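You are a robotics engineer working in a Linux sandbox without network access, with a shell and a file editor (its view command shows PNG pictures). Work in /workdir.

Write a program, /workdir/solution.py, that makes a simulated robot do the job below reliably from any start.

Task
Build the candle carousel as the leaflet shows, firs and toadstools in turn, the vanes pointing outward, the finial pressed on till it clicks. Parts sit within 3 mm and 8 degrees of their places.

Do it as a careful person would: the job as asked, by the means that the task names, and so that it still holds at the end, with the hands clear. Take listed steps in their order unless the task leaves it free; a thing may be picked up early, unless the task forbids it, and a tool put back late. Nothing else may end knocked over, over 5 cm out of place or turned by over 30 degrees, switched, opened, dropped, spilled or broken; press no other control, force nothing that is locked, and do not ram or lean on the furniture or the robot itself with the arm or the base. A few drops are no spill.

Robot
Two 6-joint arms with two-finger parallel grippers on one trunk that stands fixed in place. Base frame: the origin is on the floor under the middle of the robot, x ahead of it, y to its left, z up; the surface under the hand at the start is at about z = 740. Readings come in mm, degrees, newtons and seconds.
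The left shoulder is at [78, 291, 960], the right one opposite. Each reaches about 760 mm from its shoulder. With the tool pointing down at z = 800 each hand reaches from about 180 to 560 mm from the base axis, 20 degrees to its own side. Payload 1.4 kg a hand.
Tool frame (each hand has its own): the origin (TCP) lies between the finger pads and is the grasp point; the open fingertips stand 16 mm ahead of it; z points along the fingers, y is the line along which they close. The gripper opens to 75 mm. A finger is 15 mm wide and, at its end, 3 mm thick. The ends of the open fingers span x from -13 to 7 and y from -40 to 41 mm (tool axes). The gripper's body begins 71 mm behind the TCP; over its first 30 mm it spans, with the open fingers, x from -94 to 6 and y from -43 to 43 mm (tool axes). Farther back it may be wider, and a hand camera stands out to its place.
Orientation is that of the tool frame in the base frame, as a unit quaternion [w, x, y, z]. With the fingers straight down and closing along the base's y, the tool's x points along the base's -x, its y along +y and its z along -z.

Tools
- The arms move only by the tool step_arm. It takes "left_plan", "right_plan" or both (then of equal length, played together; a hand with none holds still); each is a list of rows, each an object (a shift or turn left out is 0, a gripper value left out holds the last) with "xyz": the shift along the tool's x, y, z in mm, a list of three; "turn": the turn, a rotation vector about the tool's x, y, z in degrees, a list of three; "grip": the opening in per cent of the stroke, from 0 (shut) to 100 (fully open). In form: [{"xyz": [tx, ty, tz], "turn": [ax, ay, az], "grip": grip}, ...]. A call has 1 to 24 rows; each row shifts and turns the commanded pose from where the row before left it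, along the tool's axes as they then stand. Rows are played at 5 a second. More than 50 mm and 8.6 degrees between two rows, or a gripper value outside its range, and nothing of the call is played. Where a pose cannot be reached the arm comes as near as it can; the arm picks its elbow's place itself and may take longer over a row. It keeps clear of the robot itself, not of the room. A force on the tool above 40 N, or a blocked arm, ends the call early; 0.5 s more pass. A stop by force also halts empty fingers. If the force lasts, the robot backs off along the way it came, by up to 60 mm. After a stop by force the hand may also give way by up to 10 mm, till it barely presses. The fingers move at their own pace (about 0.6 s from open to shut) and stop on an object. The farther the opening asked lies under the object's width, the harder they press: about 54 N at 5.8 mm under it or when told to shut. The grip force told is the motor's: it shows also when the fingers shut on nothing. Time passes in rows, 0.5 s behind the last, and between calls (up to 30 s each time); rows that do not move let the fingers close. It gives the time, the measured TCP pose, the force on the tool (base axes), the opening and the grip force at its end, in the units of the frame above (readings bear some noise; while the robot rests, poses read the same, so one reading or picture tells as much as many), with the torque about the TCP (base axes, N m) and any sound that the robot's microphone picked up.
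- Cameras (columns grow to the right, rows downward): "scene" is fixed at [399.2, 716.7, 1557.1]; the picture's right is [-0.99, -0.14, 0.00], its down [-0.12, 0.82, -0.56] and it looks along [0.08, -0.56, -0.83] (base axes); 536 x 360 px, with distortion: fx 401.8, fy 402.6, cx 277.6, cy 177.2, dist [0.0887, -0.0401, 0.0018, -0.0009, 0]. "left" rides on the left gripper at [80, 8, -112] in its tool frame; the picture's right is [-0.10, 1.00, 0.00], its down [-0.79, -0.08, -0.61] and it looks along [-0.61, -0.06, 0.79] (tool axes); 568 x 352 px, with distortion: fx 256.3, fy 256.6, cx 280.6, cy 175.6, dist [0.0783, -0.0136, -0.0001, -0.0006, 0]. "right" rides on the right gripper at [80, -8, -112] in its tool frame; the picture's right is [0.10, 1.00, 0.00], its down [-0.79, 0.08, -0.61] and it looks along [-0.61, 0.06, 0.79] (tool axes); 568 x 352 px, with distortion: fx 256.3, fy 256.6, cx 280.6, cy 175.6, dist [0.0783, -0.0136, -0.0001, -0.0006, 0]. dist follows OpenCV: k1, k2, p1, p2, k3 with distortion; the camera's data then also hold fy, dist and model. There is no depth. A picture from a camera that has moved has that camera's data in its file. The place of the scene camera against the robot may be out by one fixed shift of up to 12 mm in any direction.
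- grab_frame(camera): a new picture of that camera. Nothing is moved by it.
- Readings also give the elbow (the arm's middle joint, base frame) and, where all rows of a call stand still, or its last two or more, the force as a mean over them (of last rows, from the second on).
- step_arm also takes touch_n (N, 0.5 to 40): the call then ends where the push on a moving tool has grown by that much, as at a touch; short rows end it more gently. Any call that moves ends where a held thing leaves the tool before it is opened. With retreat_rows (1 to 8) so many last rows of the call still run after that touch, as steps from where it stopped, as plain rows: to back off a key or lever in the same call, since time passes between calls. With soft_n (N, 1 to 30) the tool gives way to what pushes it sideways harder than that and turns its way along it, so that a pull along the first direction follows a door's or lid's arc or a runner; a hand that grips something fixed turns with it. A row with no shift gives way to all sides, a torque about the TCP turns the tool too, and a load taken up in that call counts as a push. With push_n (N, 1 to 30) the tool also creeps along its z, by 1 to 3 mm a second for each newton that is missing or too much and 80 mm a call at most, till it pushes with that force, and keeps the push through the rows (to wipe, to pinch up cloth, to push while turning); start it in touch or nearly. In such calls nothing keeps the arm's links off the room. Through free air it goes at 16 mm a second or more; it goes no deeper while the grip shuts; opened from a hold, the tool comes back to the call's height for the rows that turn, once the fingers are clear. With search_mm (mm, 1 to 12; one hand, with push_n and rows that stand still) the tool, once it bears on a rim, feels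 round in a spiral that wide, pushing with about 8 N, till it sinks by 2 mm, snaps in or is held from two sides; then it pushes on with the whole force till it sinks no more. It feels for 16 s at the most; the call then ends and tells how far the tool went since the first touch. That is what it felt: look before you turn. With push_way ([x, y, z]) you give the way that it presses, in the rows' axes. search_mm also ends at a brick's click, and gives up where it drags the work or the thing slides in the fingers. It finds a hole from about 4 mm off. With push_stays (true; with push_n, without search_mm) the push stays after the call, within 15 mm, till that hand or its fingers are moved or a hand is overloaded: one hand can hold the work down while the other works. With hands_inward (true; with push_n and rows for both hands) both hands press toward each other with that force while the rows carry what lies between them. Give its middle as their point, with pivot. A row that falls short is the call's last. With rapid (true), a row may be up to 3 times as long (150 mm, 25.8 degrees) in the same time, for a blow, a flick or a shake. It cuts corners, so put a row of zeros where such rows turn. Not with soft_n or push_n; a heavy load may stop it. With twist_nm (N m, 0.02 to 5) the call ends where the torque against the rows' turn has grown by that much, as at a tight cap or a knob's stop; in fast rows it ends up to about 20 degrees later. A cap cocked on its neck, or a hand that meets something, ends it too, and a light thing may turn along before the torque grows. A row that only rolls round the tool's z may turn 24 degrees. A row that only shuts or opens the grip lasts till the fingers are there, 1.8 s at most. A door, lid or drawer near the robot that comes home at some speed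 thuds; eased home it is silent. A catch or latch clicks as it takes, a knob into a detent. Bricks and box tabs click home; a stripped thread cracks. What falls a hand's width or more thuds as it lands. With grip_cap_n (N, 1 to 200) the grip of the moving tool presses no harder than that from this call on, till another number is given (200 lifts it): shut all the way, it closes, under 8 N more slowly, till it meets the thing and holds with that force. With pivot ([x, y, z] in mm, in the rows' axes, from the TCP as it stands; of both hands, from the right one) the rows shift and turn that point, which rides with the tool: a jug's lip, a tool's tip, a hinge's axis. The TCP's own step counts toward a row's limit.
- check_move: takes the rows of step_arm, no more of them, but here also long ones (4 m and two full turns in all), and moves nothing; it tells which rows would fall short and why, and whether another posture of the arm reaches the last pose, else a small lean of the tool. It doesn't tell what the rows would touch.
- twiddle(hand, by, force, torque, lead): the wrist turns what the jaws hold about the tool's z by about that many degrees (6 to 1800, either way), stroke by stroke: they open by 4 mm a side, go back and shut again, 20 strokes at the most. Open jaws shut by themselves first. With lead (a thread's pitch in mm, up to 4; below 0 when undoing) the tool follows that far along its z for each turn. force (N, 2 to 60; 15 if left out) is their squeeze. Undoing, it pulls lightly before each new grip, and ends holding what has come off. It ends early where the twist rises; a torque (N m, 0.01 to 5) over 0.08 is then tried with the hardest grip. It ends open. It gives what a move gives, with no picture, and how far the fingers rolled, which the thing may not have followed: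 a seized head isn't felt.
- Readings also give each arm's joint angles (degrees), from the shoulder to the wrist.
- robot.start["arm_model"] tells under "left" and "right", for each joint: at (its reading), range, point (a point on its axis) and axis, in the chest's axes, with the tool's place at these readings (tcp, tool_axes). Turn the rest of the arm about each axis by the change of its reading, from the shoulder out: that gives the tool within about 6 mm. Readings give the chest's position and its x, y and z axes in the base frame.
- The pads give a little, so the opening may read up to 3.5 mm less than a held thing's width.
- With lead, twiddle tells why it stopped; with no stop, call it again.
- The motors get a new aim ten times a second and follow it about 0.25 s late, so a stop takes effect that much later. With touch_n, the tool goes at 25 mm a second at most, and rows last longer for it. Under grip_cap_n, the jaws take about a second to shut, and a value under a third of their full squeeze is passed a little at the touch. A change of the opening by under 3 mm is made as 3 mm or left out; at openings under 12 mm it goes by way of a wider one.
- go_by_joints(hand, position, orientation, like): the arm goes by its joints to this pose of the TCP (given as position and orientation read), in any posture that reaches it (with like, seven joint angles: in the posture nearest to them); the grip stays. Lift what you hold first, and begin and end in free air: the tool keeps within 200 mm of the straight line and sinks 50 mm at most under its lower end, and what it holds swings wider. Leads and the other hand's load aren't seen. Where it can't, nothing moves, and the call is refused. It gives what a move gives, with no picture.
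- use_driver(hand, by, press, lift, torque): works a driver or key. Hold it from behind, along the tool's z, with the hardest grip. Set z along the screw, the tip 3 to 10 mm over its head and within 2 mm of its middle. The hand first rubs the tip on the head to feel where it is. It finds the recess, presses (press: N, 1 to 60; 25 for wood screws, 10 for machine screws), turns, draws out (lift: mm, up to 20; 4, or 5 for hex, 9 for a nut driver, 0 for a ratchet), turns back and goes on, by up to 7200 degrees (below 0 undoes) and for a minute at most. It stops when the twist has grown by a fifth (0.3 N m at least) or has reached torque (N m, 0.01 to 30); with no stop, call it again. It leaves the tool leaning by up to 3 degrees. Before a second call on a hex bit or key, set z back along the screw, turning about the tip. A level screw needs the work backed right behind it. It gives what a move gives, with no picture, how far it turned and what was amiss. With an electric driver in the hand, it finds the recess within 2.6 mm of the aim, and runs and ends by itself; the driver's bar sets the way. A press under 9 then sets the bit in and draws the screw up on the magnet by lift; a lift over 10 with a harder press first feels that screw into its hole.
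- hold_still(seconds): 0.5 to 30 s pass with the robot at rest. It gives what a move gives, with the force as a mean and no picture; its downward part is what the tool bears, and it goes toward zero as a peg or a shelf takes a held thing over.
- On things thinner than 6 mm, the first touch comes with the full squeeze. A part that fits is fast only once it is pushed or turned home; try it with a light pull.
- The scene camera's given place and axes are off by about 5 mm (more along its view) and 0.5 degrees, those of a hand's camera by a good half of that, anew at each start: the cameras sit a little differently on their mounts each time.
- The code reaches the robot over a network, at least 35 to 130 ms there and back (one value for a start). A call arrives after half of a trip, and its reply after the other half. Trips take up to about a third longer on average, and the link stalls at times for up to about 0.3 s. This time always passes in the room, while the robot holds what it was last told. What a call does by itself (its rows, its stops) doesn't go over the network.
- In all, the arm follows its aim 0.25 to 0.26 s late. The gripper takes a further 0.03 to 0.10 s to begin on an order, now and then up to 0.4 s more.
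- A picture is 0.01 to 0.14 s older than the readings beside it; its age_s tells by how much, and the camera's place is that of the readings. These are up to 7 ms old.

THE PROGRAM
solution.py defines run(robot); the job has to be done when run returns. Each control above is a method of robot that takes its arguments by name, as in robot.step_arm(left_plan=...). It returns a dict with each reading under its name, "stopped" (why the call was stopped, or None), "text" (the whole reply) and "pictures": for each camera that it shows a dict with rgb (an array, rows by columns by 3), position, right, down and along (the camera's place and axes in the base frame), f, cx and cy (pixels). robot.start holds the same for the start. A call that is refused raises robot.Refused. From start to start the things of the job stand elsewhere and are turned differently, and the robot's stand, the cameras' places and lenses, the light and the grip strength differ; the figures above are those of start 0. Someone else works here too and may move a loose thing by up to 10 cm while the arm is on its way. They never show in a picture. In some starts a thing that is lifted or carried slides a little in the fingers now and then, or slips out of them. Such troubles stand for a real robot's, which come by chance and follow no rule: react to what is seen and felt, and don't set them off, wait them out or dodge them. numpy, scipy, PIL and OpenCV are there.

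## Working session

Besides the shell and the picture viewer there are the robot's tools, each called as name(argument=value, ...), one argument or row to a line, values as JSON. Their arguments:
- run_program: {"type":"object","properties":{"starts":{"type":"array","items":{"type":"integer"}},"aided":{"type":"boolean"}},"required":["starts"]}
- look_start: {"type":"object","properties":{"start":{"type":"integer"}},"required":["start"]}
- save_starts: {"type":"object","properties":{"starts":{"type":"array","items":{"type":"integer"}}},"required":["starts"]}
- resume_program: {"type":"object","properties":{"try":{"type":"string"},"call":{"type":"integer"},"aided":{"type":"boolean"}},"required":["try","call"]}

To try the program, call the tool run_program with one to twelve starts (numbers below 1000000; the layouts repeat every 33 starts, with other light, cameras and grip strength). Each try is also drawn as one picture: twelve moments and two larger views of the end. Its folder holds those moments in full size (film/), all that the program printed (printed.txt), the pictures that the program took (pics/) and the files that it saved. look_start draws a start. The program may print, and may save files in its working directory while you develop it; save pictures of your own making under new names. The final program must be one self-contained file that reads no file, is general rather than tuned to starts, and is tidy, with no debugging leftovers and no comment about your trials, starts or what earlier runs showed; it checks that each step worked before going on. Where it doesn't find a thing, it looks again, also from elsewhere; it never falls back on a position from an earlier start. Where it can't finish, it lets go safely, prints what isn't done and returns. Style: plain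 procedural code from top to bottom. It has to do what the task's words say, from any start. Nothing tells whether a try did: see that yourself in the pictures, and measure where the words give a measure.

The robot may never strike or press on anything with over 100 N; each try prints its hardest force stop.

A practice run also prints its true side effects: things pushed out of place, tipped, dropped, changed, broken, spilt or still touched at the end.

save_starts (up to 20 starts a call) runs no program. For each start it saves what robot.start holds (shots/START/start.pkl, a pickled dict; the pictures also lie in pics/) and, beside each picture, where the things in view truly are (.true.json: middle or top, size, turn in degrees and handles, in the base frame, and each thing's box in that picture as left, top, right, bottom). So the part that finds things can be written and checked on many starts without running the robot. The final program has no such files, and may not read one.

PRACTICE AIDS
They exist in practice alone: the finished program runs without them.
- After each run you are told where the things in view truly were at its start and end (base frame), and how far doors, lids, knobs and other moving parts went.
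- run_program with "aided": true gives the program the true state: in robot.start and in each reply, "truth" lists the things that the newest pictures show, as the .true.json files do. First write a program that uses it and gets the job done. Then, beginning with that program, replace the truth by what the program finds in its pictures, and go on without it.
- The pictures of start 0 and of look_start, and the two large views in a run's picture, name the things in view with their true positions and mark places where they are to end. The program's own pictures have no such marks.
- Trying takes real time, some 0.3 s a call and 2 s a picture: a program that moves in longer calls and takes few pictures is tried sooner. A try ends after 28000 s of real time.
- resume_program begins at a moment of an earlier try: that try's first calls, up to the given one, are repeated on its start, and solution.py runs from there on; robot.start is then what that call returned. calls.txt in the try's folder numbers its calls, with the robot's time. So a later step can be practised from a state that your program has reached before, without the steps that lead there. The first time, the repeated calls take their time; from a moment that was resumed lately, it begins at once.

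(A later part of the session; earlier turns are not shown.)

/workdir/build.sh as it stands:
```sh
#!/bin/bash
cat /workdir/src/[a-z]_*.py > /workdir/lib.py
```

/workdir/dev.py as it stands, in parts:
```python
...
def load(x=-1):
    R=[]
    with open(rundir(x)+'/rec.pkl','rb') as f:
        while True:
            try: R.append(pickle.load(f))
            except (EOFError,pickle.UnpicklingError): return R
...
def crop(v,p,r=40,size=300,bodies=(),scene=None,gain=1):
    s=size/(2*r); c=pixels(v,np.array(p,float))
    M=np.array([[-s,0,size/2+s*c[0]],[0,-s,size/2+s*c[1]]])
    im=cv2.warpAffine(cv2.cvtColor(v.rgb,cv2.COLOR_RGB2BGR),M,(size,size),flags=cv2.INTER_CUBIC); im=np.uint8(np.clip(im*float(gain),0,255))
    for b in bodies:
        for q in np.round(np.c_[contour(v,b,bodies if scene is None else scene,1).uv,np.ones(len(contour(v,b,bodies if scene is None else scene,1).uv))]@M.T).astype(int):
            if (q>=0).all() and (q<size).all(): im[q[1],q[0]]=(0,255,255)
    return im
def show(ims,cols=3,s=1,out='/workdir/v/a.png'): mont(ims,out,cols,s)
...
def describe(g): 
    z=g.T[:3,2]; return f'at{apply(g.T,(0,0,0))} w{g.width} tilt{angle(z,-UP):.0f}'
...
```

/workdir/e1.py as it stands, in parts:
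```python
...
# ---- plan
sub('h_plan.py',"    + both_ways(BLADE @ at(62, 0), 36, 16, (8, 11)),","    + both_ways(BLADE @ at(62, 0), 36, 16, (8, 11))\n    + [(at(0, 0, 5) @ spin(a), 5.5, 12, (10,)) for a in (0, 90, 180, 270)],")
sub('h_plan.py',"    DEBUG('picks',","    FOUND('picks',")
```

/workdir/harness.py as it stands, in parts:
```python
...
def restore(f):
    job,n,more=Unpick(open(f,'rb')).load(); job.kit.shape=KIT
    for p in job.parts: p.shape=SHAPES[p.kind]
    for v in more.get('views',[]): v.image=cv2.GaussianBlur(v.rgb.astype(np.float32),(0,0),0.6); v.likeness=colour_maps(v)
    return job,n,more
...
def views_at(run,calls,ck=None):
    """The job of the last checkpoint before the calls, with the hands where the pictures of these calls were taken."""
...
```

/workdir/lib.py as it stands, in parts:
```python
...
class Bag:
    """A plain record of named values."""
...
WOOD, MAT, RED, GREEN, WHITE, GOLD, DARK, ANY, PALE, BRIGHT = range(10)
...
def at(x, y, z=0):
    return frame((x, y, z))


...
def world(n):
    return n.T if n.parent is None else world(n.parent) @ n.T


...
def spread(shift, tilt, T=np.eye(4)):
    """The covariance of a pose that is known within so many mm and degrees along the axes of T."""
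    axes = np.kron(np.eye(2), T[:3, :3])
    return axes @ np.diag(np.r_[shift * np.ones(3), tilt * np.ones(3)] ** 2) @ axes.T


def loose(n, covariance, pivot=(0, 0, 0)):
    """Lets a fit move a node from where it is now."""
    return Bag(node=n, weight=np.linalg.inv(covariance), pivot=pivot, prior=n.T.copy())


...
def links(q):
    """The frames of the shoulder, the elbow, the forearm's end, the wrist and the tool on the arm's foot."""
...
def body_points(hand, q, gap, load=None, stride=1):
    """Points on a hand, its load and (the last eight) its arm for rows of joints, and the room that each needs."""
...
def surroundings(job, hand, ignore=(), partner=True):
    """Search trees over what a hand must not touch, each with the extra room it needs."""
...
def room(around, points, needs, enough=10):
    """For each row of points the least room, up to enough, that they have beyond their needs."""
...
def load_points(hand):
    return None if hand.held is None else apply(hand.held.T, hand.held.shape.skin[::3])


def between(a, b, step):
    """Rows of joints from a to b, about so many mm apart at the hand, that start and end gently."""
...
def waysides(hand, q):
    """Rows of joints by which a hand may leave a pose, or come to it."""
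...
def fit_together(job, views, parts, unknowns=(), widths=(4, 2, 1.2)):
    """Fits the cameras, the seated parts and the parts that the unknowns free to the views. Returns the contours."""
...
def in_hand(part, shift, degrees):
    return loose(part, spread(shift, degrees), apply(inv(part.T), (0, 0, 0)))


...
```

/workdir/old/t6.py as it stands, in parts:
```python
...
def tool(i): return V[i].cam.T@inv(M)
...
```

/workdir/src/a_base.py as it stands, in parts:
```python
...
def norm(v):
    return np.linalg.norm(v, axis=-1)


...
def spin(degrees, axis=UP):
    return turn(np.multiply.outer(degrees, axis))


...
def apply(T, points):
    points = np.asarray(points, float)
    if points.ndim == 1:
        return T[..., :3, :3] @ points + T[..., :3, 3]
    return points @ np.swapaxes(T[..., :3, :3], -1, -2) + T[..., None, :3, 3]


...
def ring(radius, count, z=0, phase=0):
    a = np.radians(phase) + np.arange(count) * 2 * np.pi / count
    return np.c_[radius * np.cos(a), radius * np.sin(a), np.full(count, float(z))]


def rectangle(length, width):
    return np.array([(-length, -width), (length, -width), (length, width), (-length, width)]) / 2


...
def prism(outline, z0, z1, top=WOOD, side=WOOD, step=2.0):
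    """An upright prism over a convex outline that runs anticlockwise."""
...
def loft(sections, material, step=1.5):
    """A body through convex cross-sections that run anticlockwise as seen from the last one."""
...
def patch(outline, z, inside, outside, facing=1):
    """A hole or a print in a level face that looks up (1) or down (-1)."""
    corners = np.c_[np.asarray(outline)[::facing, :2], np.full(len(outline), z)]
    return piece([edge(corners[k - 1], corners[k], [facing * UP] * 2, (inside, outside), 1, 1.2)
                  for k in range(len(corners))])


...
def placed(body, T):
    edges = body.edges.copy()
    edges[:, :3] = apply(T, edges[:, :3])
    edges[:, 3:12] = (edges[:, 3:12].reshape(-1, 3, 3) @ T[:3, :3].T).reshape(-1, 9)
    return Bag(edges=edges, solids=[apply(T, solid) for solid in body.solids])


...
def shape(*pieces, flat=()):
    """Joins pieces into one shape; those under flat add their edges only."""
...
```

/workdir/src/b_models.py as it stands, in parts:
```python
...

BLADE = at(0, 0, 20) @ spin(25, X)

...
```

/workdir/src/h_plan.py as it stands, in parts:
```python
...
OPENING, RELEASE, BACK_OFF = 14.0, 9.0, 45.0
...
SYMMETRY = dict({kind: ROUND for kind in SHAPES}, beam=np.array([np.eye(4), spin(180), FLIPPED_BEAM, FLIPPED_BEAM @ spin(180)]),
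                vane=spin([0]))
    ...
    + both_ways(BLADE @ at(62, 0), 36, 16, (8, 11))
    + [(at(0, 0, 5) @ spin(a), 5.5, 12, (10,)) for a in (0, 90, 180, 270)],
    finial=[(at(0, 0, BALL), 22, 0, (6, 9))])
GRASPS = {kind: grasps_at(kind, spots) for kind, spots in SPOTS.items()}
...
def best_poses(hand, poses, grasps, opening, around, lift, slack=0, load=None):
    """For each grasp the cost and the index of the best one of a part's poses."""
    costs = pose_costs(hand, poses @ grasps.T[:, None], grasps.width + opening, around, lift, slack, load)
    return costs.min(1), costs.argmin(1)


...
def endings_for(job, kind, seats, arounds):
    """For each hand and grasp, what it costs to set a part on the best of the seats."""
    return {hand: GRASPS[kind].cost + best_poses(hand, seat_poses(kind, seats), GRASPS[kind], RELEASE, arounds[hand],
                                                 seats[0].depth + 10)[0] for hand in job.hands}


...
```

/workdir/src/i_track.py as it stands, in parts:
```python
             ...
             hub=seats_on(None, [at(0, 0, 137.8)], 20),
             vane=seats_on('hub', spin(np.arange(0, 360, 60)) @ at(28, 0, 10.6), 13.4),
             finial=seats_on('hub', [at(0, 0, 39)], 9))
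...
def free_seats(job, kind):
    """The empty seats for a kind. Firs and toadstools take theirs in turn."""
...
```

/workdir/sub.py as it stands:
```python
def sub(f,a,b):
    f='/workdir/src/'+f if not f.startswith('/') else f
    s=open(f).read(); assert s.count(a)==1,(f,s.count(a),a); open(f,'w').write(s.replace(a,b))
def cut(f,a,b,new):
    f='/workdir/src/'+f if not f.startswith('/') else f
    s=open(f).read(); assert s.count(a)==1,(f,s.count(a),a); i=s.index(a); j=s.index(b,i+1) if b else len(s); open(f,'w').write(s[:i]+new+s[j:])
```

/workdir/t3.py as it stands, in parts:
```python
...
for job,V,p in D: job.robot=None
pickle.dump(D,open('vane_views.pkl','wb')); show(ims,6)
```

View /workdir/v/a.png

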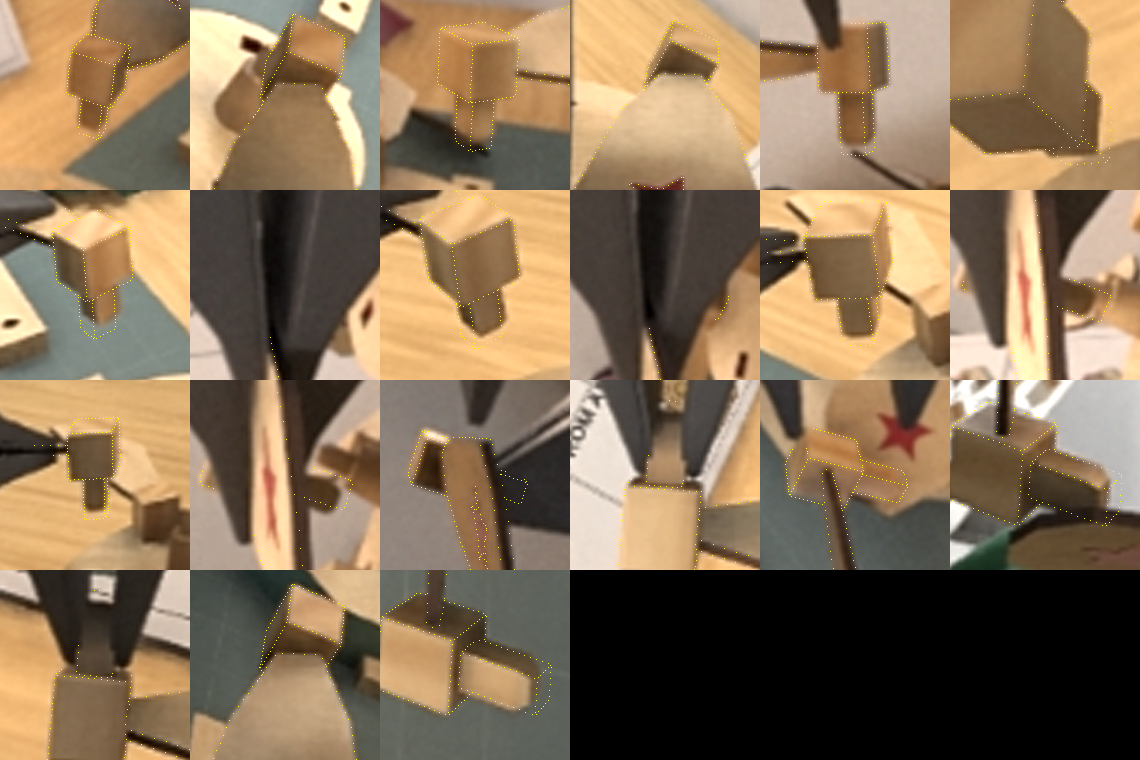

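```bash
cd /workdir && export OMP_NUM_THREADS=1 OPENBLAS_NUM_THREADS=1 && cat > t4.py <<'E'
from harness import *
D=pickle.load(open('vane_views.pkl','rb'))
P=dict(pw=5.6,pz=1.5,ch=1.3,cw=4,hx=11.8,hy=11.8,h1=27.2,bz=20,bp=25,th=2,x0=5.8,y0=4.3,x1=24.2,y1=11.1,x2=66,y2=18.1,x3=73.1,y3=11.1,x4=75.1,sx=56,sr=8.6,si=.42)
def make(p):
    p=Bag(**p); B=at(0,0,p.bz)@spin(p.bp,X)
    half=np.array([(p.hx/2,-p.y0),(p.x1,-p.y1),(p.x2,-p.y2),(p.x3,-p.y3)])
    blade=prism(np.r_[half,[(p.x4,0)],half[::-1]*(1,-1)],-p.th/2,p.th/2,WOOD,ANY)
    star=ring(p.sr,10,0,90)*np.tile([1,p.si],5)[:,None]+p.sx*X
    peg=loft([np.c_[rectangle(w,w),np.full(4,z)] for w,z in((p.cw,p.pz),(p.pw,p.pz+p.ch),(p.pw,13.4))],WOOD,1)
    return shape(peg,prism(rectangle(p.hx,p.hy),13.4,p.h1,step=1),*[placed(q,B) for q in(blade,patch(star,p.th/2,RED,WOOD),patch(star,-p.th/2,RED,WOOD,-1))])
def score(p,keep=False):
    sh=make(p); tot=n=0
    for job,V,part in D:
        T=part.T; part.shape=sh; TT=[v.tool.T for v in V]
        l=fit([(v,part) for v in V],[*[loose(v.tool,v.doubt+spread(.5,.1)) for v in V],in_hand(part,1,2)],[part],(1.6,1.0))[0]
        for x in l: tot+=x.match.sum(); n+=len(x.match)
        if not keep:
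            part.T=T
            for v,t in zip(V,TT): v.tool.T=t
    return tot/n
print(score(P,True),score(P,True))
for r,st in enumerate((.6,.4,.3)):
    for k in P:
        d=st*dict(bp=2,si=.08,x1=3,x2=1.5,x3=1.5,y3=2).get(k,1)
        if k=='x0': continue
        s=[score({**P,k:P[k]+e*d}) for e in(-1,0,1)]; c=s[0]-2*s[1]+s[2]
        P[k]+=d*(np.clip((s[0]-s[2])/2/c,-1,1) if c<0 else np.argmax(s)-1)
    print(score(P,True),{k:round(float(v),2) for k,v in P.items()},flush=True)
ims=[]
for job,V,p in D: p.shape=make(P); ims+=[crop(v,apply(world(p),(30,0,16)),60,280,[p],[p],1.2) for v in V]
show([ims[i] for i in(1,3,4,13,14,16,17,18,20)],3)
E
time python3 t4.py
```

```text
0.614417616416821 0.6174554403598239
0.6488576105562746 {'pw': 6.07, 'pz': 1.9, 'ch': 1.9, 'cw': 4.08, 'hx': 11.21, 'hy': 11.53, 'h1': 26.96, 'bz': 20.12, 'bp': 25.6, 'th': 1.9, 'x0': 5.8, 'y0': 4.39, 'x1': 24.22, 'y1': 11.07, 'x2': 65.98, 'y2': 18.02, 'x3': 73.04, 'y3': 11.0, 'x4': 75.04, 'sx': 55.97, 'sr': 8.28, 'si': 0.45}
0.6562895607978132 {'pw': 6.02, 'pz': 1.93, 'ch': 1.5, 'cw': 3.89, 'hx': 11.43, 'hy': 11.49, 'h1': 26.97, 'bz': 20.16, 'bp': 25.32, 'th': 1.88, 'x0': 5.8, 'y0': 4.44, 'x1': 24.08, 'y1': 11.07, 'x2': 66.03, 'y2': 18.02, 'x3': 73.07, 'y3': 10.97, 'x4': 75.06, 'sx': 55.98, 'sr': 8.03, 'si': 0.47}
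0.6581719885805175 {'pw': 5.94, 'pz': 2.03, 'ch': 1.2, 'cw': 3.92, 'hx': 11.45, 'hy': 11.48, 'h1': 27.0, 'bz': 20.16, 'bp': 25.33, 'th': 1.88, 'x0': 5.8, 'y0': 4.39, 'x1': 24.1, 'y1': 11.09, 'x2': 65.77, 'y2': 18.0, 'x3': 73.19, 'y3': 11.02, 'x4': 74.76, 'sx': 55.91, 'sr': 7.86, 'si': 0.49}
real	0m32.171s
user	0m31.937s
sys	0m0.140s
```

View /workdir/v/a.png

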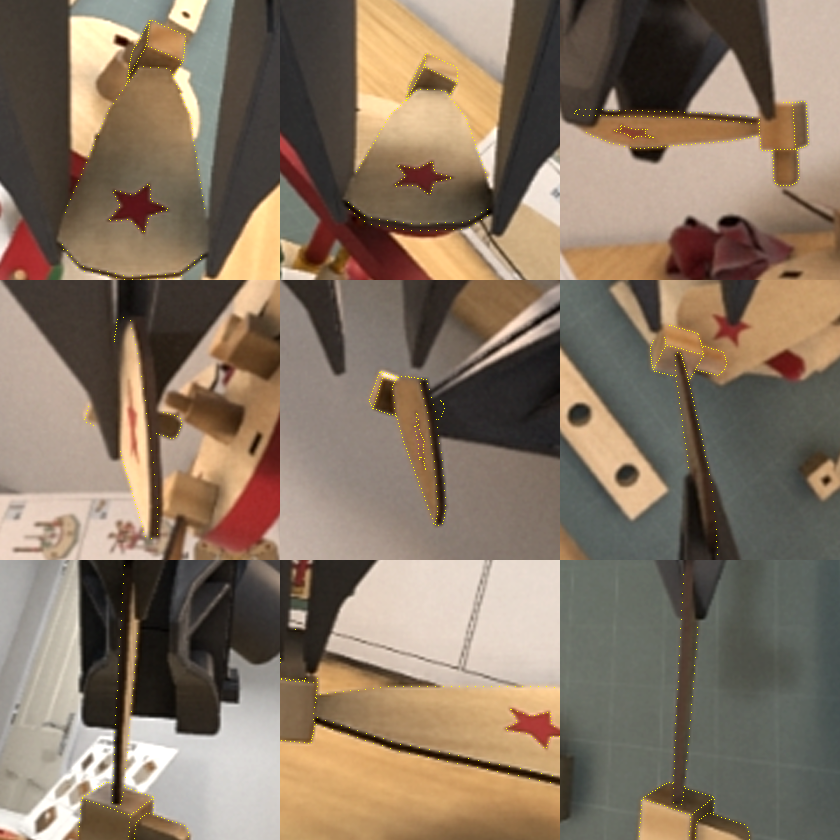

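```bash
cd /workdir && export OMP_NUM_THREADS=1 OPENBLAS_NUM_THREADS=1 && python3 - <<'E'
from sub import *
cut('b_models.py','BLADE = at','BALL =','''BLADE = at(0, 0, 20.15) @ spin(25.2, X)


def vane_shape():
    half = np.array([(5.8, -4.4), (24.1, -11.1), (66, -18), (73.1, -11)])
    blade = prism(np.r_[half, [(75, 0)], half[::-1] * (1, -1)], -0.95, 0.95, WOOD, ANY)
    star = ring(8, 10, 0, 90) * np.tile([1, 0.47], 5)[:, None] + 56 * X
    peg = loft([np.c_[rectangle(side, side), [z] * 4] for side, z in ((3.9, 2), (5.9, 3.3), (5.9, 13.4))], WOOD, 1)
    prints = [patch(star, 0.95 * facing, RED, WOOD, facing) for facing in (1, -1)]
    return shape(peg, prism(rectangle(11.5, 11.5), 13.4, 27, step=1), *[placed(p, BLADE) for p in (blade, *prints)])


''')
sub('i_track.py',"at(28, 0, 10.6), 13.4)","at(28, 0, 10.6), 11.4)")
sub('h_plan.py',"(at(0, 0, 5) @ spin(a), 5.5, 12, (10,))","(at(0, 0, 6) @ spin(a), 5.9, 12, (10,))")
E
./build.sh; cat > t3.py <<'E'
from harness import *
def who(job,hand,q,around):
    P,N=body_points(hand,q[None],hand.gap,load_points(hand)); P=P[0]; out=[]
    for c in around:
        d,i=c.tree.query(P); s=d-N-c.extra; k=s.argmin(); out.append((round(s[k],1),k-len(P),P[k].round(),c.tree.data[i[k]].round()))
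    return out
for f in('sb0116','sb0980'):
    job,n,m=restore(f'runs/021_start27/{f}.pkl'); h=job.hands[0]; goal=h.shunned[-2]; A=surroundings(job,h)
    print(f,h.q,goal,job.hands[1].q,'\n',who(job,h,h.q,A),'\n',who(job,h,goal,A))
    for w in waysides(h,h.q)[1:]: print('  from',w,room(A,*body_points(h,between(h.q,w,18),h.gap,load_points(h)),15))
    for w in waysides(h,goal)[1:]: print('  to',w,room(A,*body_points(h,between(goal,w,18),h.gap,load_points(h)),15))
for f in('sb0167','sb0186'):
    job,n,m=restore(f'runs/021_start27/{f}.pkl'); h=job.hands[0]; print(f,[x.q for x in job.hands],who(job,h,h.q,surroundings(job,h))[1:],who(job,job.hands[1],job.hands[1].q,surroundings(job,job.hands[1]))[1:])
    print([[(x.foot@l)[:3,3].round() for l in links(x.q)] for x in job.hands])
job,n,m=restore('runs/021_start27/ck0652.pkl'); G=GRASPS['vane']; seats=free_seats(job,'vane'); A={h:surroundings(job,h,partner=False) for h in job.hands}
E=endings_for(job,'vane',seats,A); h=job.hands[1]; p=[p for p in job.parts if p.kind=='vane'][0]; print(p.T[:3,3])
c,_=best_poses(h,world(p)@SYMMETRY['vane'],G,OPENING,surroundings(job,h,[p],partner=False),35)
for k in np.nonzero(G.width==11.6)[0]: print(describe(Bag(T=G.T[k],width=1)),G.T[k][:3,2],G.T[k][:3,0],[E[x][k].round() for x in job.hands],c[k].round())
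E
python3 t3.py 2>&1 | cut -c1-250
```

```text
Traceback (most recent call last):
  File "/workdir/t3.py", line 8, in <module>
    job,n,m=restore(f'runs/021_start27/{f}.pkl'); h=job.hands[0]; goal=h.shunned[-2]; A=surroundings(job,h)
                                                                       ~~~~~~~~~^^^^
IndexError: list index out of range
```

```bash
cd /workdir && export OMP_NUM_THREADS=1 OPENBLAS_NUM_THREADS=1 && sed -i 's/goal=h.shunned\[-2\]/goal=h.shunned[-1]/' t3.py && python3 t3.py 2>&1 | cut -c1-220
```

```text
sb0116 [16.68 18.99 32.35 34.65  3.33  4.5 ] [-40.69  55.25 -36.8   66.13   4.22  41.74] [ -7.92 -17.84  12.25  74.8    0.18  -0.07] 
 [(np.float64(28.9), np.int64(-1260), array([ -4., 296., 130.]), array([ 33., 297., 120.])), (np.float64(541.1), np.int64(-8), array([-260.,  272.,  459.]), array([-175., -326.,  367.])), (np.float64(523.3), np.int64(-8)
 [(np.float64(12.5), np.int64(-10), array([  7., -19.,  91.]), array([ 2., -7., 88.])), (np.float64(220.9), np.int64(-2), array([ 14., -73., 336.]), array([ -88., -341.,  386.])), (np.float64(272.4), np.int64(-2), array(
  from [16.69 13.   26.92 46.08  3.34  4.51] [15. 15. 15. 15. 15.]
  from [16.7   9.12 19.43 57.44  3.34  4.52] [15. 15. 15. 15. 15. 15. 15. 15. 15.]
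  from [16.72  7.27  5.48 73.24  3.34  4.54] [15. 15. 15. 15. 15. 15. 15. 15. 15. 15. 15. 15. 15. 15. 15. 15.]
  from [16.72 10.34 22.76 52.89  3.34  4.54] [15. 15. 15. 15. 15. 15. 15.]
  from [24.2  12.36 25.2  48.47  3.43 12.01] [15. 15. 15. 15. 15. 15. 15.]
  from [26.06 18.14 30.73 37.18  3.45 13.88] [15. 15. 15. 15. 15.]
  from [16.68  4.19 24.21 50.79  2.    2.7 ] [15. 15. 15. 15. 15. 15. 15. 15. 15.]
  from [ 16.68 -18.    12.    75.     0.     0.  ] [15. 15. 15. 15. 15. 15. 15. 15. 15. 15. 15. 15. 15. 15. 15. 15. 15. 15. 15. 15. 15. 15. 15.]
  to [-40.62  55.43 -48.5   77.66   4.22  41.82] [14.82 15.   15.   15.   15.  ]
  to [-40.69  25.95 -17.28  69.68   2.53  25.05] [12.61 14.02 12.2   9.16  6.57  1.77  4.07 14.71 15.   15.   15.   15.   15.   15.  ]
  to [-40.69 -18.    12.    75.     0.     0.  ] [12.5  12.96 14.12 12.89 11.19  8.77  6.66  2.27  1.43  8.05 15.   15.   15.   15.   15.   15.   15.   15.   15.   15.   15.   15.   15.   15.   15.   15.   15.   15.
 15.   15.   15.   15.   15.  ]
sb0980 [-39.42  -2.43  78.97 -67.82  10.74  71.8 ] [  8. -18.  12.  75.   0.   0.] [ 48.36   9.21  -2.44  50.08 -19.91  28.9 ] 
 [(np.float64(0.9), np.int64(-196), array([-42.,  75., 169.]), array([-40.,  77., 170.])), (np.float64(74.9), np.int64(-1140), array([-130.,   33.,  267.]), array([-130.,  -44.,  329.])), (np.float64(138.6), np.int64(-11
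 [(np.float64(206.2), np.int64(-1465), array([-162.,  262.,  286.]), array([-275.,  267.,  111.])), (np.float64(232.7), np.int64(-174), array([-110.,  221.,  394.]), array([-65., -31., 391.])), (np.float64(237.6), np.int
  from [-39.24 -20.95  73.02 -43.36  10.56  71.84] [-1.2   8.02 15.   15.   15.  ]
  from [-39.05 -30.47  64.42 -25.24  10.38  71.89] [-0.28  0.12  9.42 15.   15.   15.   15.   15.   15.   15.  ]
  from [-38.8  -34.64  49.89  -6.56  10.13  71.95] [ 0.05 -1.96  0.57  7.28 15.   15.   15.   15.   15.   15.   15.   15.   15.   15.   15.   15.   15.   15.  ]
  from [-34.89 -38.07  77.1  -30.41   6.34  72.87] [-1.37  3.9  15.   15.   15.   15.   15.  ]
  from [-39.42  -8.66  52.18 -10.69   6.44  43.08] [ 1.18  1.64 -0.55 -1.37 -1.38 -1.67 -1.12 -0.3   1.37  3.21  5.42  6.87  8.    8.88  9.22]
  from [-39.42 -18.    12.    75.     0.     0.  ] [ 1.08  1.24  2.01  0.9  -0.2  -1.77 -1.64 -1.23 -1.53 -1.54 -1.   -0.76 -0.01  1.37  2.93  5.11  6.89  8.79 11.89 15.   15.   15.   15.   11.8   8.07  5.09  3.18  4.65
  8.81 11.68 15.   15.   15.   15.   15.   15.   15.   15.   15.   15.   15.   15.  ]
  to [ 22.28 -19.56  10.44  79.47  -3.82  13.83] [15. 15. 15. 15. 15.]
  to [  8. -18.  12.  75.   0.   0.] [15.]
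  to [  8. -18.  12.  75.   0.   0.] [15.]
sb0167 [array([-43.02,  39.4 ,  -5.61,  52.16,   0.61,  79.1 ]), array([ 17.73,  23.68,  15.21,  33.99,  52.26, -71.48])] [(np.float64(10.6), np.int64(-1439), array([ -51., -105.,  140.]), array([ -64., -136.,  136.])), 
[[array([ 75., 286., 960.]), array([ 197.,  172., 1164.]), array([ 370.,   10., 1078.]), array([ 374.,    7., 1004.]), array([407.,  37., 838.])], [array([  79., -294.,  960.]), array([ 180., -262., 1202.]), array([ 398.
sb0186 [array([-43.51,  34.15,   2.36,  47.28,   1.03,  98.44]), array([ 26.68,   2.71,  46.84,  -5.22,  35.06, -31.75])] [(np.float64(9.3), np.int64(-1443), array([-92., -86., 145.]), array([-111., -111.,  137.])), (np.
[[array([ 75., 286., 960.]), array([ 182.,  184., 1178.]), array([ 351.,   24., 1081.]), array([ 357.,   19., 1007.]), array([406.,  36., 844.])], [array([  78., -291.,  960.]), array([  89., -285., 1224.]), array([ 272.
[   3.82 -165.72   -0.74]
at[ 0.   0.  10.5] w1 tilt180 [-0.  0.  1.] [1. 0. 0.] [np.float64(inf), np.float64(inf)] inf
at[ 0.   0.  12.5] w1 tilt180 [-0.  0.  1.] [1. 0. 0.] [np.float64(inf), np.float64(inf)] inf
at[ 1.74  0.   10.65] w1 tilt170 [-0.17  0.    0.98] [0.98 0.   0.17] [np.float64(inf), np.float64(inf)] inf
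at[ 1.39  0.   12.62] w1 tilt170 [-0.17  0.    0.98] [0.98 0.   0.17] [np.float64(inf), np.float64(inf)] inf
at[ 3.42  0.   11.1 ] w1 tilt160 [-0.34  0.    0.94] [0.94 0.   0.34] [np.float64(inf), np.float64(inf)] inf
at[ 2.74  0.   12.98] w1 tilt160 [-0.34  0.    0.94] [0.94 0.   0.34] [np.float64(inf), np.float64(inf)] inf
at[ 5.    0.   11.84] w1 tilt150 [-0.5   0.    0.87] [0.87 0.   0.5 ] [np.float64(inf), np.float64(inf)] inf
at[ 4.    0.   13.57] w1 tilt150 [-0.5   0.    0.87] [0.87 0.   0.5 ] [np.float64(inf), np.float64(inf)] inf
at[ 6.43  0.   12.84] w1 tilt140 [-0.64  0.    0.77] [0.77 0.   0.64] [np.float64(inf), np.float64(inf)] inf
at[ 5.14  0.   14.37] w1 tilt140 [-0.64  0.    0.77] [0.77 0.   0.64] [np.float64(inf), np.float64(inf)] inf
at[ 7.66  0.   14.07] w1 tilt130 [-0.77  0.    0.64] [0.64 0.   0.77] [np.float64(inf), np.float64(inf)] inf
at[ 6.13  0.   15.36] w1 tilt130 [-0.77  0.    0.64] [0.64 0.   0.77] [np.float64(inf), np.float64(inf)] inf
at[ 5.    0.   29.16] w1 tilt30 [-0.5   0.   -0.87] [-0.87  0.    0.5 ] [np.float64(inf), np.float64(inf)] 9.0
at[ 3.42  0.   29.9 ] w1 tilt20 [-0.34  0.   -0.94] [-0.94  0.    0.34] [np.float64(inf), np.float64(inf)] 11.0
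at[ 2.74  0.   28.02] w1 tilt20 [-0.34  0.   -0.94] [-0.94  0.    0.34] [np.float64(inf), np.float64(inf)] inf
at[ 1.74  0.   30.35] w1 tilt10 [-0.17  0.   -0.98] [-0.98  0.    0.17] [np.float64(13.0), np.float64(inf)] 13.0
at[ 1.39  0.   28.38] w1 tilt10 [-0.17  0.   -0.98] [-0.98  0.    0.17] [np.float64(inf), np.float64(inf)] inf
at[-0.   0.  30.5] w1 tilt0 [ 0.  0. -1.] [-1.  0. -0.] [np.float64(12.0), np.float64(inf)] inf
at[-0.   0.  28.5] w1 tilt0 [ 0.  0. -1.] [-1.  0. -0.] [np.float64(inf), np.float64(inf)] inf
at[-1.74  0.   30.35] w1 tilt10 [ 0.17  0.   -0.98] [-0.98  0.   -0.17] [np.float64(20.0), np.float64(inf)] inf
at[-1.39  0.   28.38] w1 tilt10 [ 0.17  0.   -0.98] [-0.98  0.   -0.17] [np.float64(inf), np.float64(inf)] inf
at[-3.42  0.   29.9 ] w1 tilt20 [ 0.34  0.   -0.94] [-0.94  0.   -0.34] [np.float64(inf), np.float64(inf)] inf
at[-2.74  0.   28.02] w1 tilt20 [ 0.34  0.   -0.94] [-0.94  0.   -0.34] [np.float64(inf), np.float64(inf)] inf
at[-5.    0.   29.16] w1 tilt30 [ 0.5   0.   -0.87] [-0.87  0.   -0.5 ] [np.float64(inf), np.float64(inf)] inf
at[-4.    0.   27.43] w1 tilt30 [ 0.5   0.   -0.87] [-0.87  0.   -0.5 ] [np.float64(inf), np.float64(inf)] inf
at[-6.43  0.   28.16] w1 tilt40 [ 0.64  0.   -0.77] [-0.77  0.   -0.64] [np.float64(inf), np.float64(inf)] inf
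at[-5.14  0.   26.63] w1 tilt40 [ 0.64  0.   -0.77] [-0.77  0.   -0.64] [np.float64(inf), np.float64(inf)] inf
at[-7.66  0.   26.93] w1 tilt50 [ 0.77  0.   -0.64] [-0.64  0.   -0.77] [np.float64(inf), np.float64(inf)] inf
at[-6.13  0.   25.64] w1 tilt50 [ 0.77  0.   -0.64] [-0.64  0.   -0.77] [np.float64(inf), np.float64(inf)] inf
at[-8.66  0.   25.5 ] w1 tilt60 [ 0.87  0.   -0.5 ] [-0.5   0.   -0.87] [np.float64(inf), np.float64(inf)] inf
at[-6.93  0.   24.5 ] w1 tilt60 [ 0.87  0.   -0.5 ] [-0.5   0.   -0.87] [np.float64(inf), np.float64(inf)] inf
at[-9.4   0.   23.92] w1 tilt70 [ 0.94  0.   -0.34] [-0.34  0.   -0.94] [np.float64(inf), np.float64(inf)] inf
at[-7.52  0.   23.24] w1 tilt70 [ 0.94  0.   -0.34] [-0.34  0.   -0.94] [np.float64(inf), np.float64(inf)] inf
at[-9.85  0.   22.24] w1 tilt80 [ 0.98  0.   -0.17] [-0.17  0.   -0.98] [np.float64(inf), np.float64(inf)] inf
at[-7.88  0.   21.89] w1 tilt80 [ 0.98  0.   -0.17] [-0.17  0.   -0.98] [np.float64(inf), np.float64(inf)] inf
at[-10.    0.   20.5] w1 tilt90 [1. 0. 0.] [ 0.  0. -1.] [np.float64(inf), np.float64(inf)] inf
at[-8.   0.  20.5] w1 tilt90 [1. 0. 0.] [ 0.  0. -1.] [np.float64(inf), np.float64(inf)] inf
at[-9.85  0.   18.76] w1 tilt100 [0.98 0.   0.17] [ 0.17  0.   -0.98] [np.float64(inf), np.float64(inf)] inf
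at[-7.88  0.   19.11] w1 tilt100 [0.98 0.   0.17] [ 0.17  0.   -0.98] [np.float64(inf), np.float64(inf)] inf
at[-9.4   0.   17.08] w1 tilt110 [0.94 0.   0.34] [ 0.34  0.   -0.94] [np.float64(inf), np.float64(inf)] inf
at[-7.52  0.   17.76] w1 tilt110 [0.94 0.   0.34] [ 0.34  0.   -0.94] [np.float64(inf), np.float64(inf)] inf
at[-8.66  0.   15.5 ] w1 tilt120 [0.87 0.   0.5 ] [ 0.5   0.   -0.87] [np.float64(inf), np.float64(inf)] inf
at[-6.93  0.   16.5 ] w1 tilt120 [0.87 0.   0.5 ] [ 0.5   0.   -0.87] [np.float64(inf), np.float64(inf)] inf
at[-7.66  0.   14.07] w1 tilt130 [0.77 0.   0.64] [ 0.64  0.   -0.77] [np.float64(inf), np.float64(inf)] inf
at[-6.13  0.   15.36] w1 tilt130 [0.77 0.   0.64] [ 0.64  0.   -0.77] [np.float64(inf), np.float64(inf)] inf
at[-6.43  0.   12.84] w1 tilt140 [0.64 0.   0.77] [ 0.77  0.   -0.64] [np.float64(inf), np.float64(inf)] inf
at[-5.14  0.   14.37] w1 tilt140 [0.64 0.   0.77] [ 0.77  0.   -0.64] [np.float64(inf), np.float64(inf)] inf
at[-5.    0.   11.84] w1 tilt150 [0.5  0.   0.87] [ 0.87  0.   -0.5 ] [np.float64(inf), np.float64(inf)] inf
at[-4.    0.   13.57] w1 tilt150 [0.5  0.   0.87] [ 0.87  0.   -0.5 ] [np.float64(inf), np.float64(inf)] inf
at[-3.42  0.   11.1 ] w1 tilt160 [0.34 0.   0.94] [ 0.94  0.   -0.34] [np.float64(inf), np.float64(inf)] inf
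at[-2.74  0.   12.98] w1 tilt160 [0.34 0.   0.94] [ 0.94  0.   -0.34] [np.float64(inf), np.float64(inf)] inf
at[-1.74  0.   10.65] w1 tilt170 [0.17 0.   0.98] [ 0.98  0.   -0.17] [np.float64(inf), np.float64(inf)] inf
at[-1.39  0.   12.62] w1 tilt170 [0.17 0.   0.98] [ 0.98  0.   -0.17] [np.float64(inf), np.float64(inf)] inf
at[-0.   0.  10.5] w1 tilt180 [ 0. -0.  1.] [-1.  0.  0.] [np.float64(inf), np.float64(inf)] inf
at[-0.   0.  12.5] w1 tilt180 [ 0. -0.  1.] [-1.  0.  0.] [np.float64(inf), np.float64(inf)] inf
at[-1.74  0.   10.65] w1 tilt170 [ 0.17 -0.    0.98] [-0.98  0.    0.17] [np.float64(inf), np.float64(inf)] inf
at[-1.39  0.   12.62] w1 tilt170 [ 0.17 -0.    0.98] [-0.98  0.    0.17] [np.float64(inf), np.float64(inf)] inf
at[-3.42  0.   11.1 ] w1 tilt160 [ 0.34 -0.    0.94] [-0.94  0.    0.34] [np.float64(inf), np.float64(inf)] inf
at[-2.74  0.   12.98] w1 tilt160 [ 0.34 -0.    0.94] [-0.94  0.    0.34] [np.float64(inf), np.float64(inf)] inf
at[-5.    0.   11.84] w1 tilt150 [ 0.5  -0.    0.87] [-0.87  0.    0.5 ] [np.float64(inf), np.float64(inf)] inf
at[-4.    0.   13.57] w1 tilt150 [ 0.5  -0.    0.87] [-0.87  0.    0.5 ] [np.float64(inf), np.float64(inf)] inf
at[-6.43  0.   12.84] w1 tilt140 [ 0.64 -0.    0.77] [-0.77  0.    0.64] [np.float64(inf), np.float64(inf)] inf
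at[-5.14  0.   14.37] w1 tilt140 [ 0.64 -0.    0.77] [-0.77  0.    0.64] [np.float64(inf), np.float64(inf)] inf
at[-7.66  0.   14.07] w1 tilt130 [ 0.77 -0.    0.64] [-0.64  0.    0.77] [np.float64(inf), np.float64(inf)] inf
at[-6.13  0.   15.36] w1 tilt130 [ 0.77 -0.    0.64] [-0.64  0.    0.77] [np.float64(inf), np.float64(inf)] inf
at[-8.66  0.   15.5 ] w1 tilt120 [ 0.87 -0.    0.5 ] [-0.5   0.    0.87] [np.float64(inf), np.float64(inf)] inf
at[-6.93  0.   16.5 ] w1 tilt120 [ 0.87 -0.    0.5 ] [-0.5   0.    0.87] [np.float64(inf), np.float64(inf)] inf
at[-9.4   0.   17.08] w1 tilt110 [ 0.94 -0.    0.34] [-0.34  0.    0.94] [np.float64(inf), np.float64(inf)] inf
at[-7.52  0.   17.76] w1 tilt110 [ 0.94 -0.    0.34] [-0.34  0.    0.94] [np.float64(inf), np.float64(inf)] inf
at[-9.85  0.   18.76] w1 tilt100 [ 0.98 -0.    0.17] [-0.17  0.    0.98] [np.float64(inf), np.float64(inf)] inf
at[-7.88  0.   19.11] w1 tilt100 [ 0.98 -0.    0.17] [-0.17  0.    0.98] [np.float64(inf), np.float64(inf)] inf
at[-10.    0.   20.5] w1 tilt90 [ 1. -0. -0.] [ 0. -0.  1.] [np.float64(inf), np.float64(inf)] inf
at[-8.   0.  20.5] w1 tilt90 [ 1. -0. -0.] [ 0. -0.  1.] [np.float64(inf), np.float64(inf)] inf
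at[-9.85  0.   22.24] w1 tilt80 [ 0.98 -0.   -0.17] [ 0.17 -0.    0.98] [np.float64(inf), np.float64(inf)] inf
at[-7.88  0.   21.89] w1 tilt80 [ 0.98 -0.   -0.17] [ 0.17 -0.    0.98] [np.float64(inf), np.float64(inf)] inf
at[-9.4   0.   23.92] w1 tilt70 [ 0.94 -0.   -0.34] [ 0.34 -0.    0.94] [np.float64(inf), np.float64(inf)] inf
at[-7.52  0.   23.24] w1 tilt70 [ 0.94 -0.   -0.34] [ 0.34 -0.    0.94] [np.float64(inf), np.float64(inf)] inf
at[-8.66  0.   25.5 ] w1 tilt60 [ 0.87 -0.   -0.5 ] [ 0.5  -0.    0.87] [np.float64(inf), np.float64(inf)] inf
at[-6.93  0.   24.5 ] w1 tilt60 [ 0.87 -0.   -0.5 ] [ 0.5  -0.    0.87] [np.float64(inf), np.float64(inf)] inf
at[-7.66  0.   26.93] w1 tilt50 [ 0.77 -0.   -0.64] [ 0.64 -0.    0.77] [np.float64(inf), np.float64(inf)] inf
at[-6.13  0.   25.64] w1 tilt50 [ 0.77 -0.   -0.64] [ 0.64 -0.    0.77] [np.float64(inf), np.float64(inf)] inf
at[-6.43  0.   28.16] w1 tilt40 [ 0.64 -0.   -0.77] [ 0.77 -0.    0.64] [np.float64(inf), np.float64(inf)] inf
at[-5.14  0.   26.63] w1 tilt40 [ 0.64 -0.   -0.77] [ 0.77 -0.    0.64] [np.float64(inf), np.float64(inf)] inf
at[-5.    0.   29.16] w1 tilt30 [ 0.5  -0.   -0.87] [ 0.87 -0.    0.5 ] [np.float64(inf), np.float64(inf)] inf
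at[-4.    0.   27.43] w1 tilt30 [ 0.5  -0.   -0.87] [ 0.87 -0.    0.5 ] [np.float64(inf), np.float64(inf)] inf
at[-3.42  0.   29.9 ] w1 tilt20 [ 0.34 -0.   -0.94] [ 0.94 -0.    0.34] [np.float64(inf), np.float64(inf)] inf
at[-2.74  0.   28.02] w1 tilt20 [ 0.34 -0.   -0.94] [ 0.94 -0.    0.34] [np.float64(inf), np.float64(inf)] inf
at[-1.74  0.   30.35] w1 tilt10 [ 0.17 -0.   -0.98] [ 0.98 -0.    0.17] [np.float64(14.0), np.float64(inf)] inf
at[-1.39  0.   28.38] w1 tilt10 [ 0.17 -0.   -0.98] [ 0.98 -0.    0.17] [np.float64(inf), np.float64(inf)] inf
at[ 0.  -0.  30.5] w1 tilt0 [-0.  0. -1.] [ 1. -0. -0.] [np.float64(13.0), np.float64(inf)] inf
at[ 0.  -0.  28.5] w1 tilt0 [-0.  0. -1.] [ 1. -0. -0.] [np.float64(inf), np.float64(inf)] inf
at[ 1.74 -0.   30.35] w1 tilt10 [-0.17  0.   -0.98] [ 0.98 -0.   -0.17] [np.float64(inf), np.float64(inf)] inf
at[ 1.39 -0.   28.38] w1 tilt10 [-0.17  0.   -0.98] [ 0.98 -0.   -0.17] [np.float64(inf), np.float64(inf)] inf
at[ 3.42 -0.   29.9 ] w1 tilt20 [-0.34  0.   -0.94] [ 0.94 -0.   -0.34] [np.float64(inf), np.float64(inf)] inf
at[ 2.74 -0.   28.02] w1 tilt20 [-0.34  0.   -0.94] [ 0.94 -0.   -0.34] [np.float64(inf), np.float64(inf)] inf
at[ 5.   -0.   29.16] w1 tilt30 [-0.5   0.   -0.87] [ 0.87 -0.   -0.5 ] [np.float64(inf), np.float64(inf)] inf
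at[ 4.   -0.   27.43] w1 tilt30 [-0.5   0.   -0.87] [ 0.87 -0.   -0.5 ] [np.float64(inf), np.float64(inf)] inf
at[ 6.43 -0.   28.16] w1 tilt40 [-0.64  0.   -0.77] [ 0.77 -0.   -0.64] [np.float64(inf), np.float64(inf)] inf
at[ 5.14 -0.   26.63] w1 tilt40 [-0.64  0.   -0.77] [ 0.77 -0.   -0.64] [np.float64(inf), np.float64(inf)] inf
at[ 7.66 -0.   26.93] w1 tilt50 [-0.77  0.   -0.64] [ 0.64 -0.   -0.77] [np.float64(inf), np.float64(inf)] inf
at[ 6.13 -0.   25.64] w1 tilt50 [-0.77  0.   -0.64] [ 0.64 -0.   -0.77] [np.float64(inf), np.float64(inf)] inf
at[ 8.66 -0.   25.5 ] w1 tilt60 [-0.87  0.   -0.5 ] [ 0.5  -0.   -0.87] [np.float64(inf), np.float64(inf)] inf
at[ 6.93 -0.   24.5 ] w1 tilt60 [-0.87  0.   -0.5 ] [ 0.5  -0.   -0.87] [np.float64(inf), np.float64(inf)] inf
at[ 3.42 -0.   11.1 ] w1 tilt160 [-0.34  0.    0.94] [-0.94  0.   -0.34] [np.float64(inf), np.float64(inf)] inf
at[ 2.74 -0.   12.98] w1 tilt160 [-0.34  0.    0.94] [-0.94  0.   -0.34] [np.float64(inf), np.float64(inf)] inf
at[ 1.74 -0.   10.65] w1 tilt170 [-0.17  0.    0.98] [-0.98  0.   -0.17] [np.float64(inf), np.float64(inf)] inf
at[ 1.39 -0.   12.62] w1 tilt170 [-0.17  0.    0.98] [-0.98  0.   -0.17] [np.float64(inf), np.float64(inf)] inf
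```

```bash
cd /workdir && export OMP_NUM_THREADS=1 OPENBLAS_NUM_THREADS=1 && cat > t5.py <<'E'
from harness import *
def collect(run,kind,calls):
    D=[]
    for c in calls:
        job,V=views_at(run,c); h=[h for h in job.hands if h.held][0]; p=h.held; assert p.kind==kind,(c,p.kind)
        fit_together(job,V,[],[loose(p,spread(2,3))],(5,3,2,1.2)); D.append((V,p))
    return D
def tune(D,make,P,steps,rounds=(.6,.4,.3,.2)):
    def score(p,keep=False):
        sh=make(p); tot=n=0
        for V,part in D:
            T=part.T; part.shape=sh; TT=[v.tool.T for v in V]
            for x in fit([(v,part) for v in V],[*[loose(v.tool,v.doubt+spread(.3,.05)) for v in V],loose(part,spread(.5,1),sh.middle)],[part],(1.6,1.0))[0]: tot+=x.match.sum(); n+=len(x.match)
            if not keep:
                part.T=T
                for v,t in zip(V,TT): v.tool.T=t
        return tot/n
    P=np.array(P,float); print(score(P,True),score(P,True))
    for st in rounds:
        for k in np.nonzero(steps)[0]:
            d=np.eye(len(P))[k]*st*steps[k]; s=[score(P+e*d) for e in(-1,0,1)]; c=s[0]-2*s[1]+s[2]
            P+=d*(np.clip((s[0]-s[2])/2/c,-1,1) if c<-1e-4 else 0)
        print(round(score(P,True),3),P.round(2).tolist(),flush=True)
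    for V,p in D: p.shape=make(P)
    return P
if __name__=='__main__':
    ims=[]
    for kind,calls in(('fir',([236,237],[272,273],[239,240])),('pillar',([319,320],[352,353])),('toadstool',([121,122],[160,161]))):
        for V,p in collect(21,kind,calls)[:2]: ims+=[crop(v,apply(world(p),p.shape.middle),p.shape.radius*1.2*256/norm(eye(v)-apply(world(p),p.shape.middle)),260,[p],[p],1.3) for v in V]
    show(ims,4)
E
python3 t5.py
```

```text
(no output)
```

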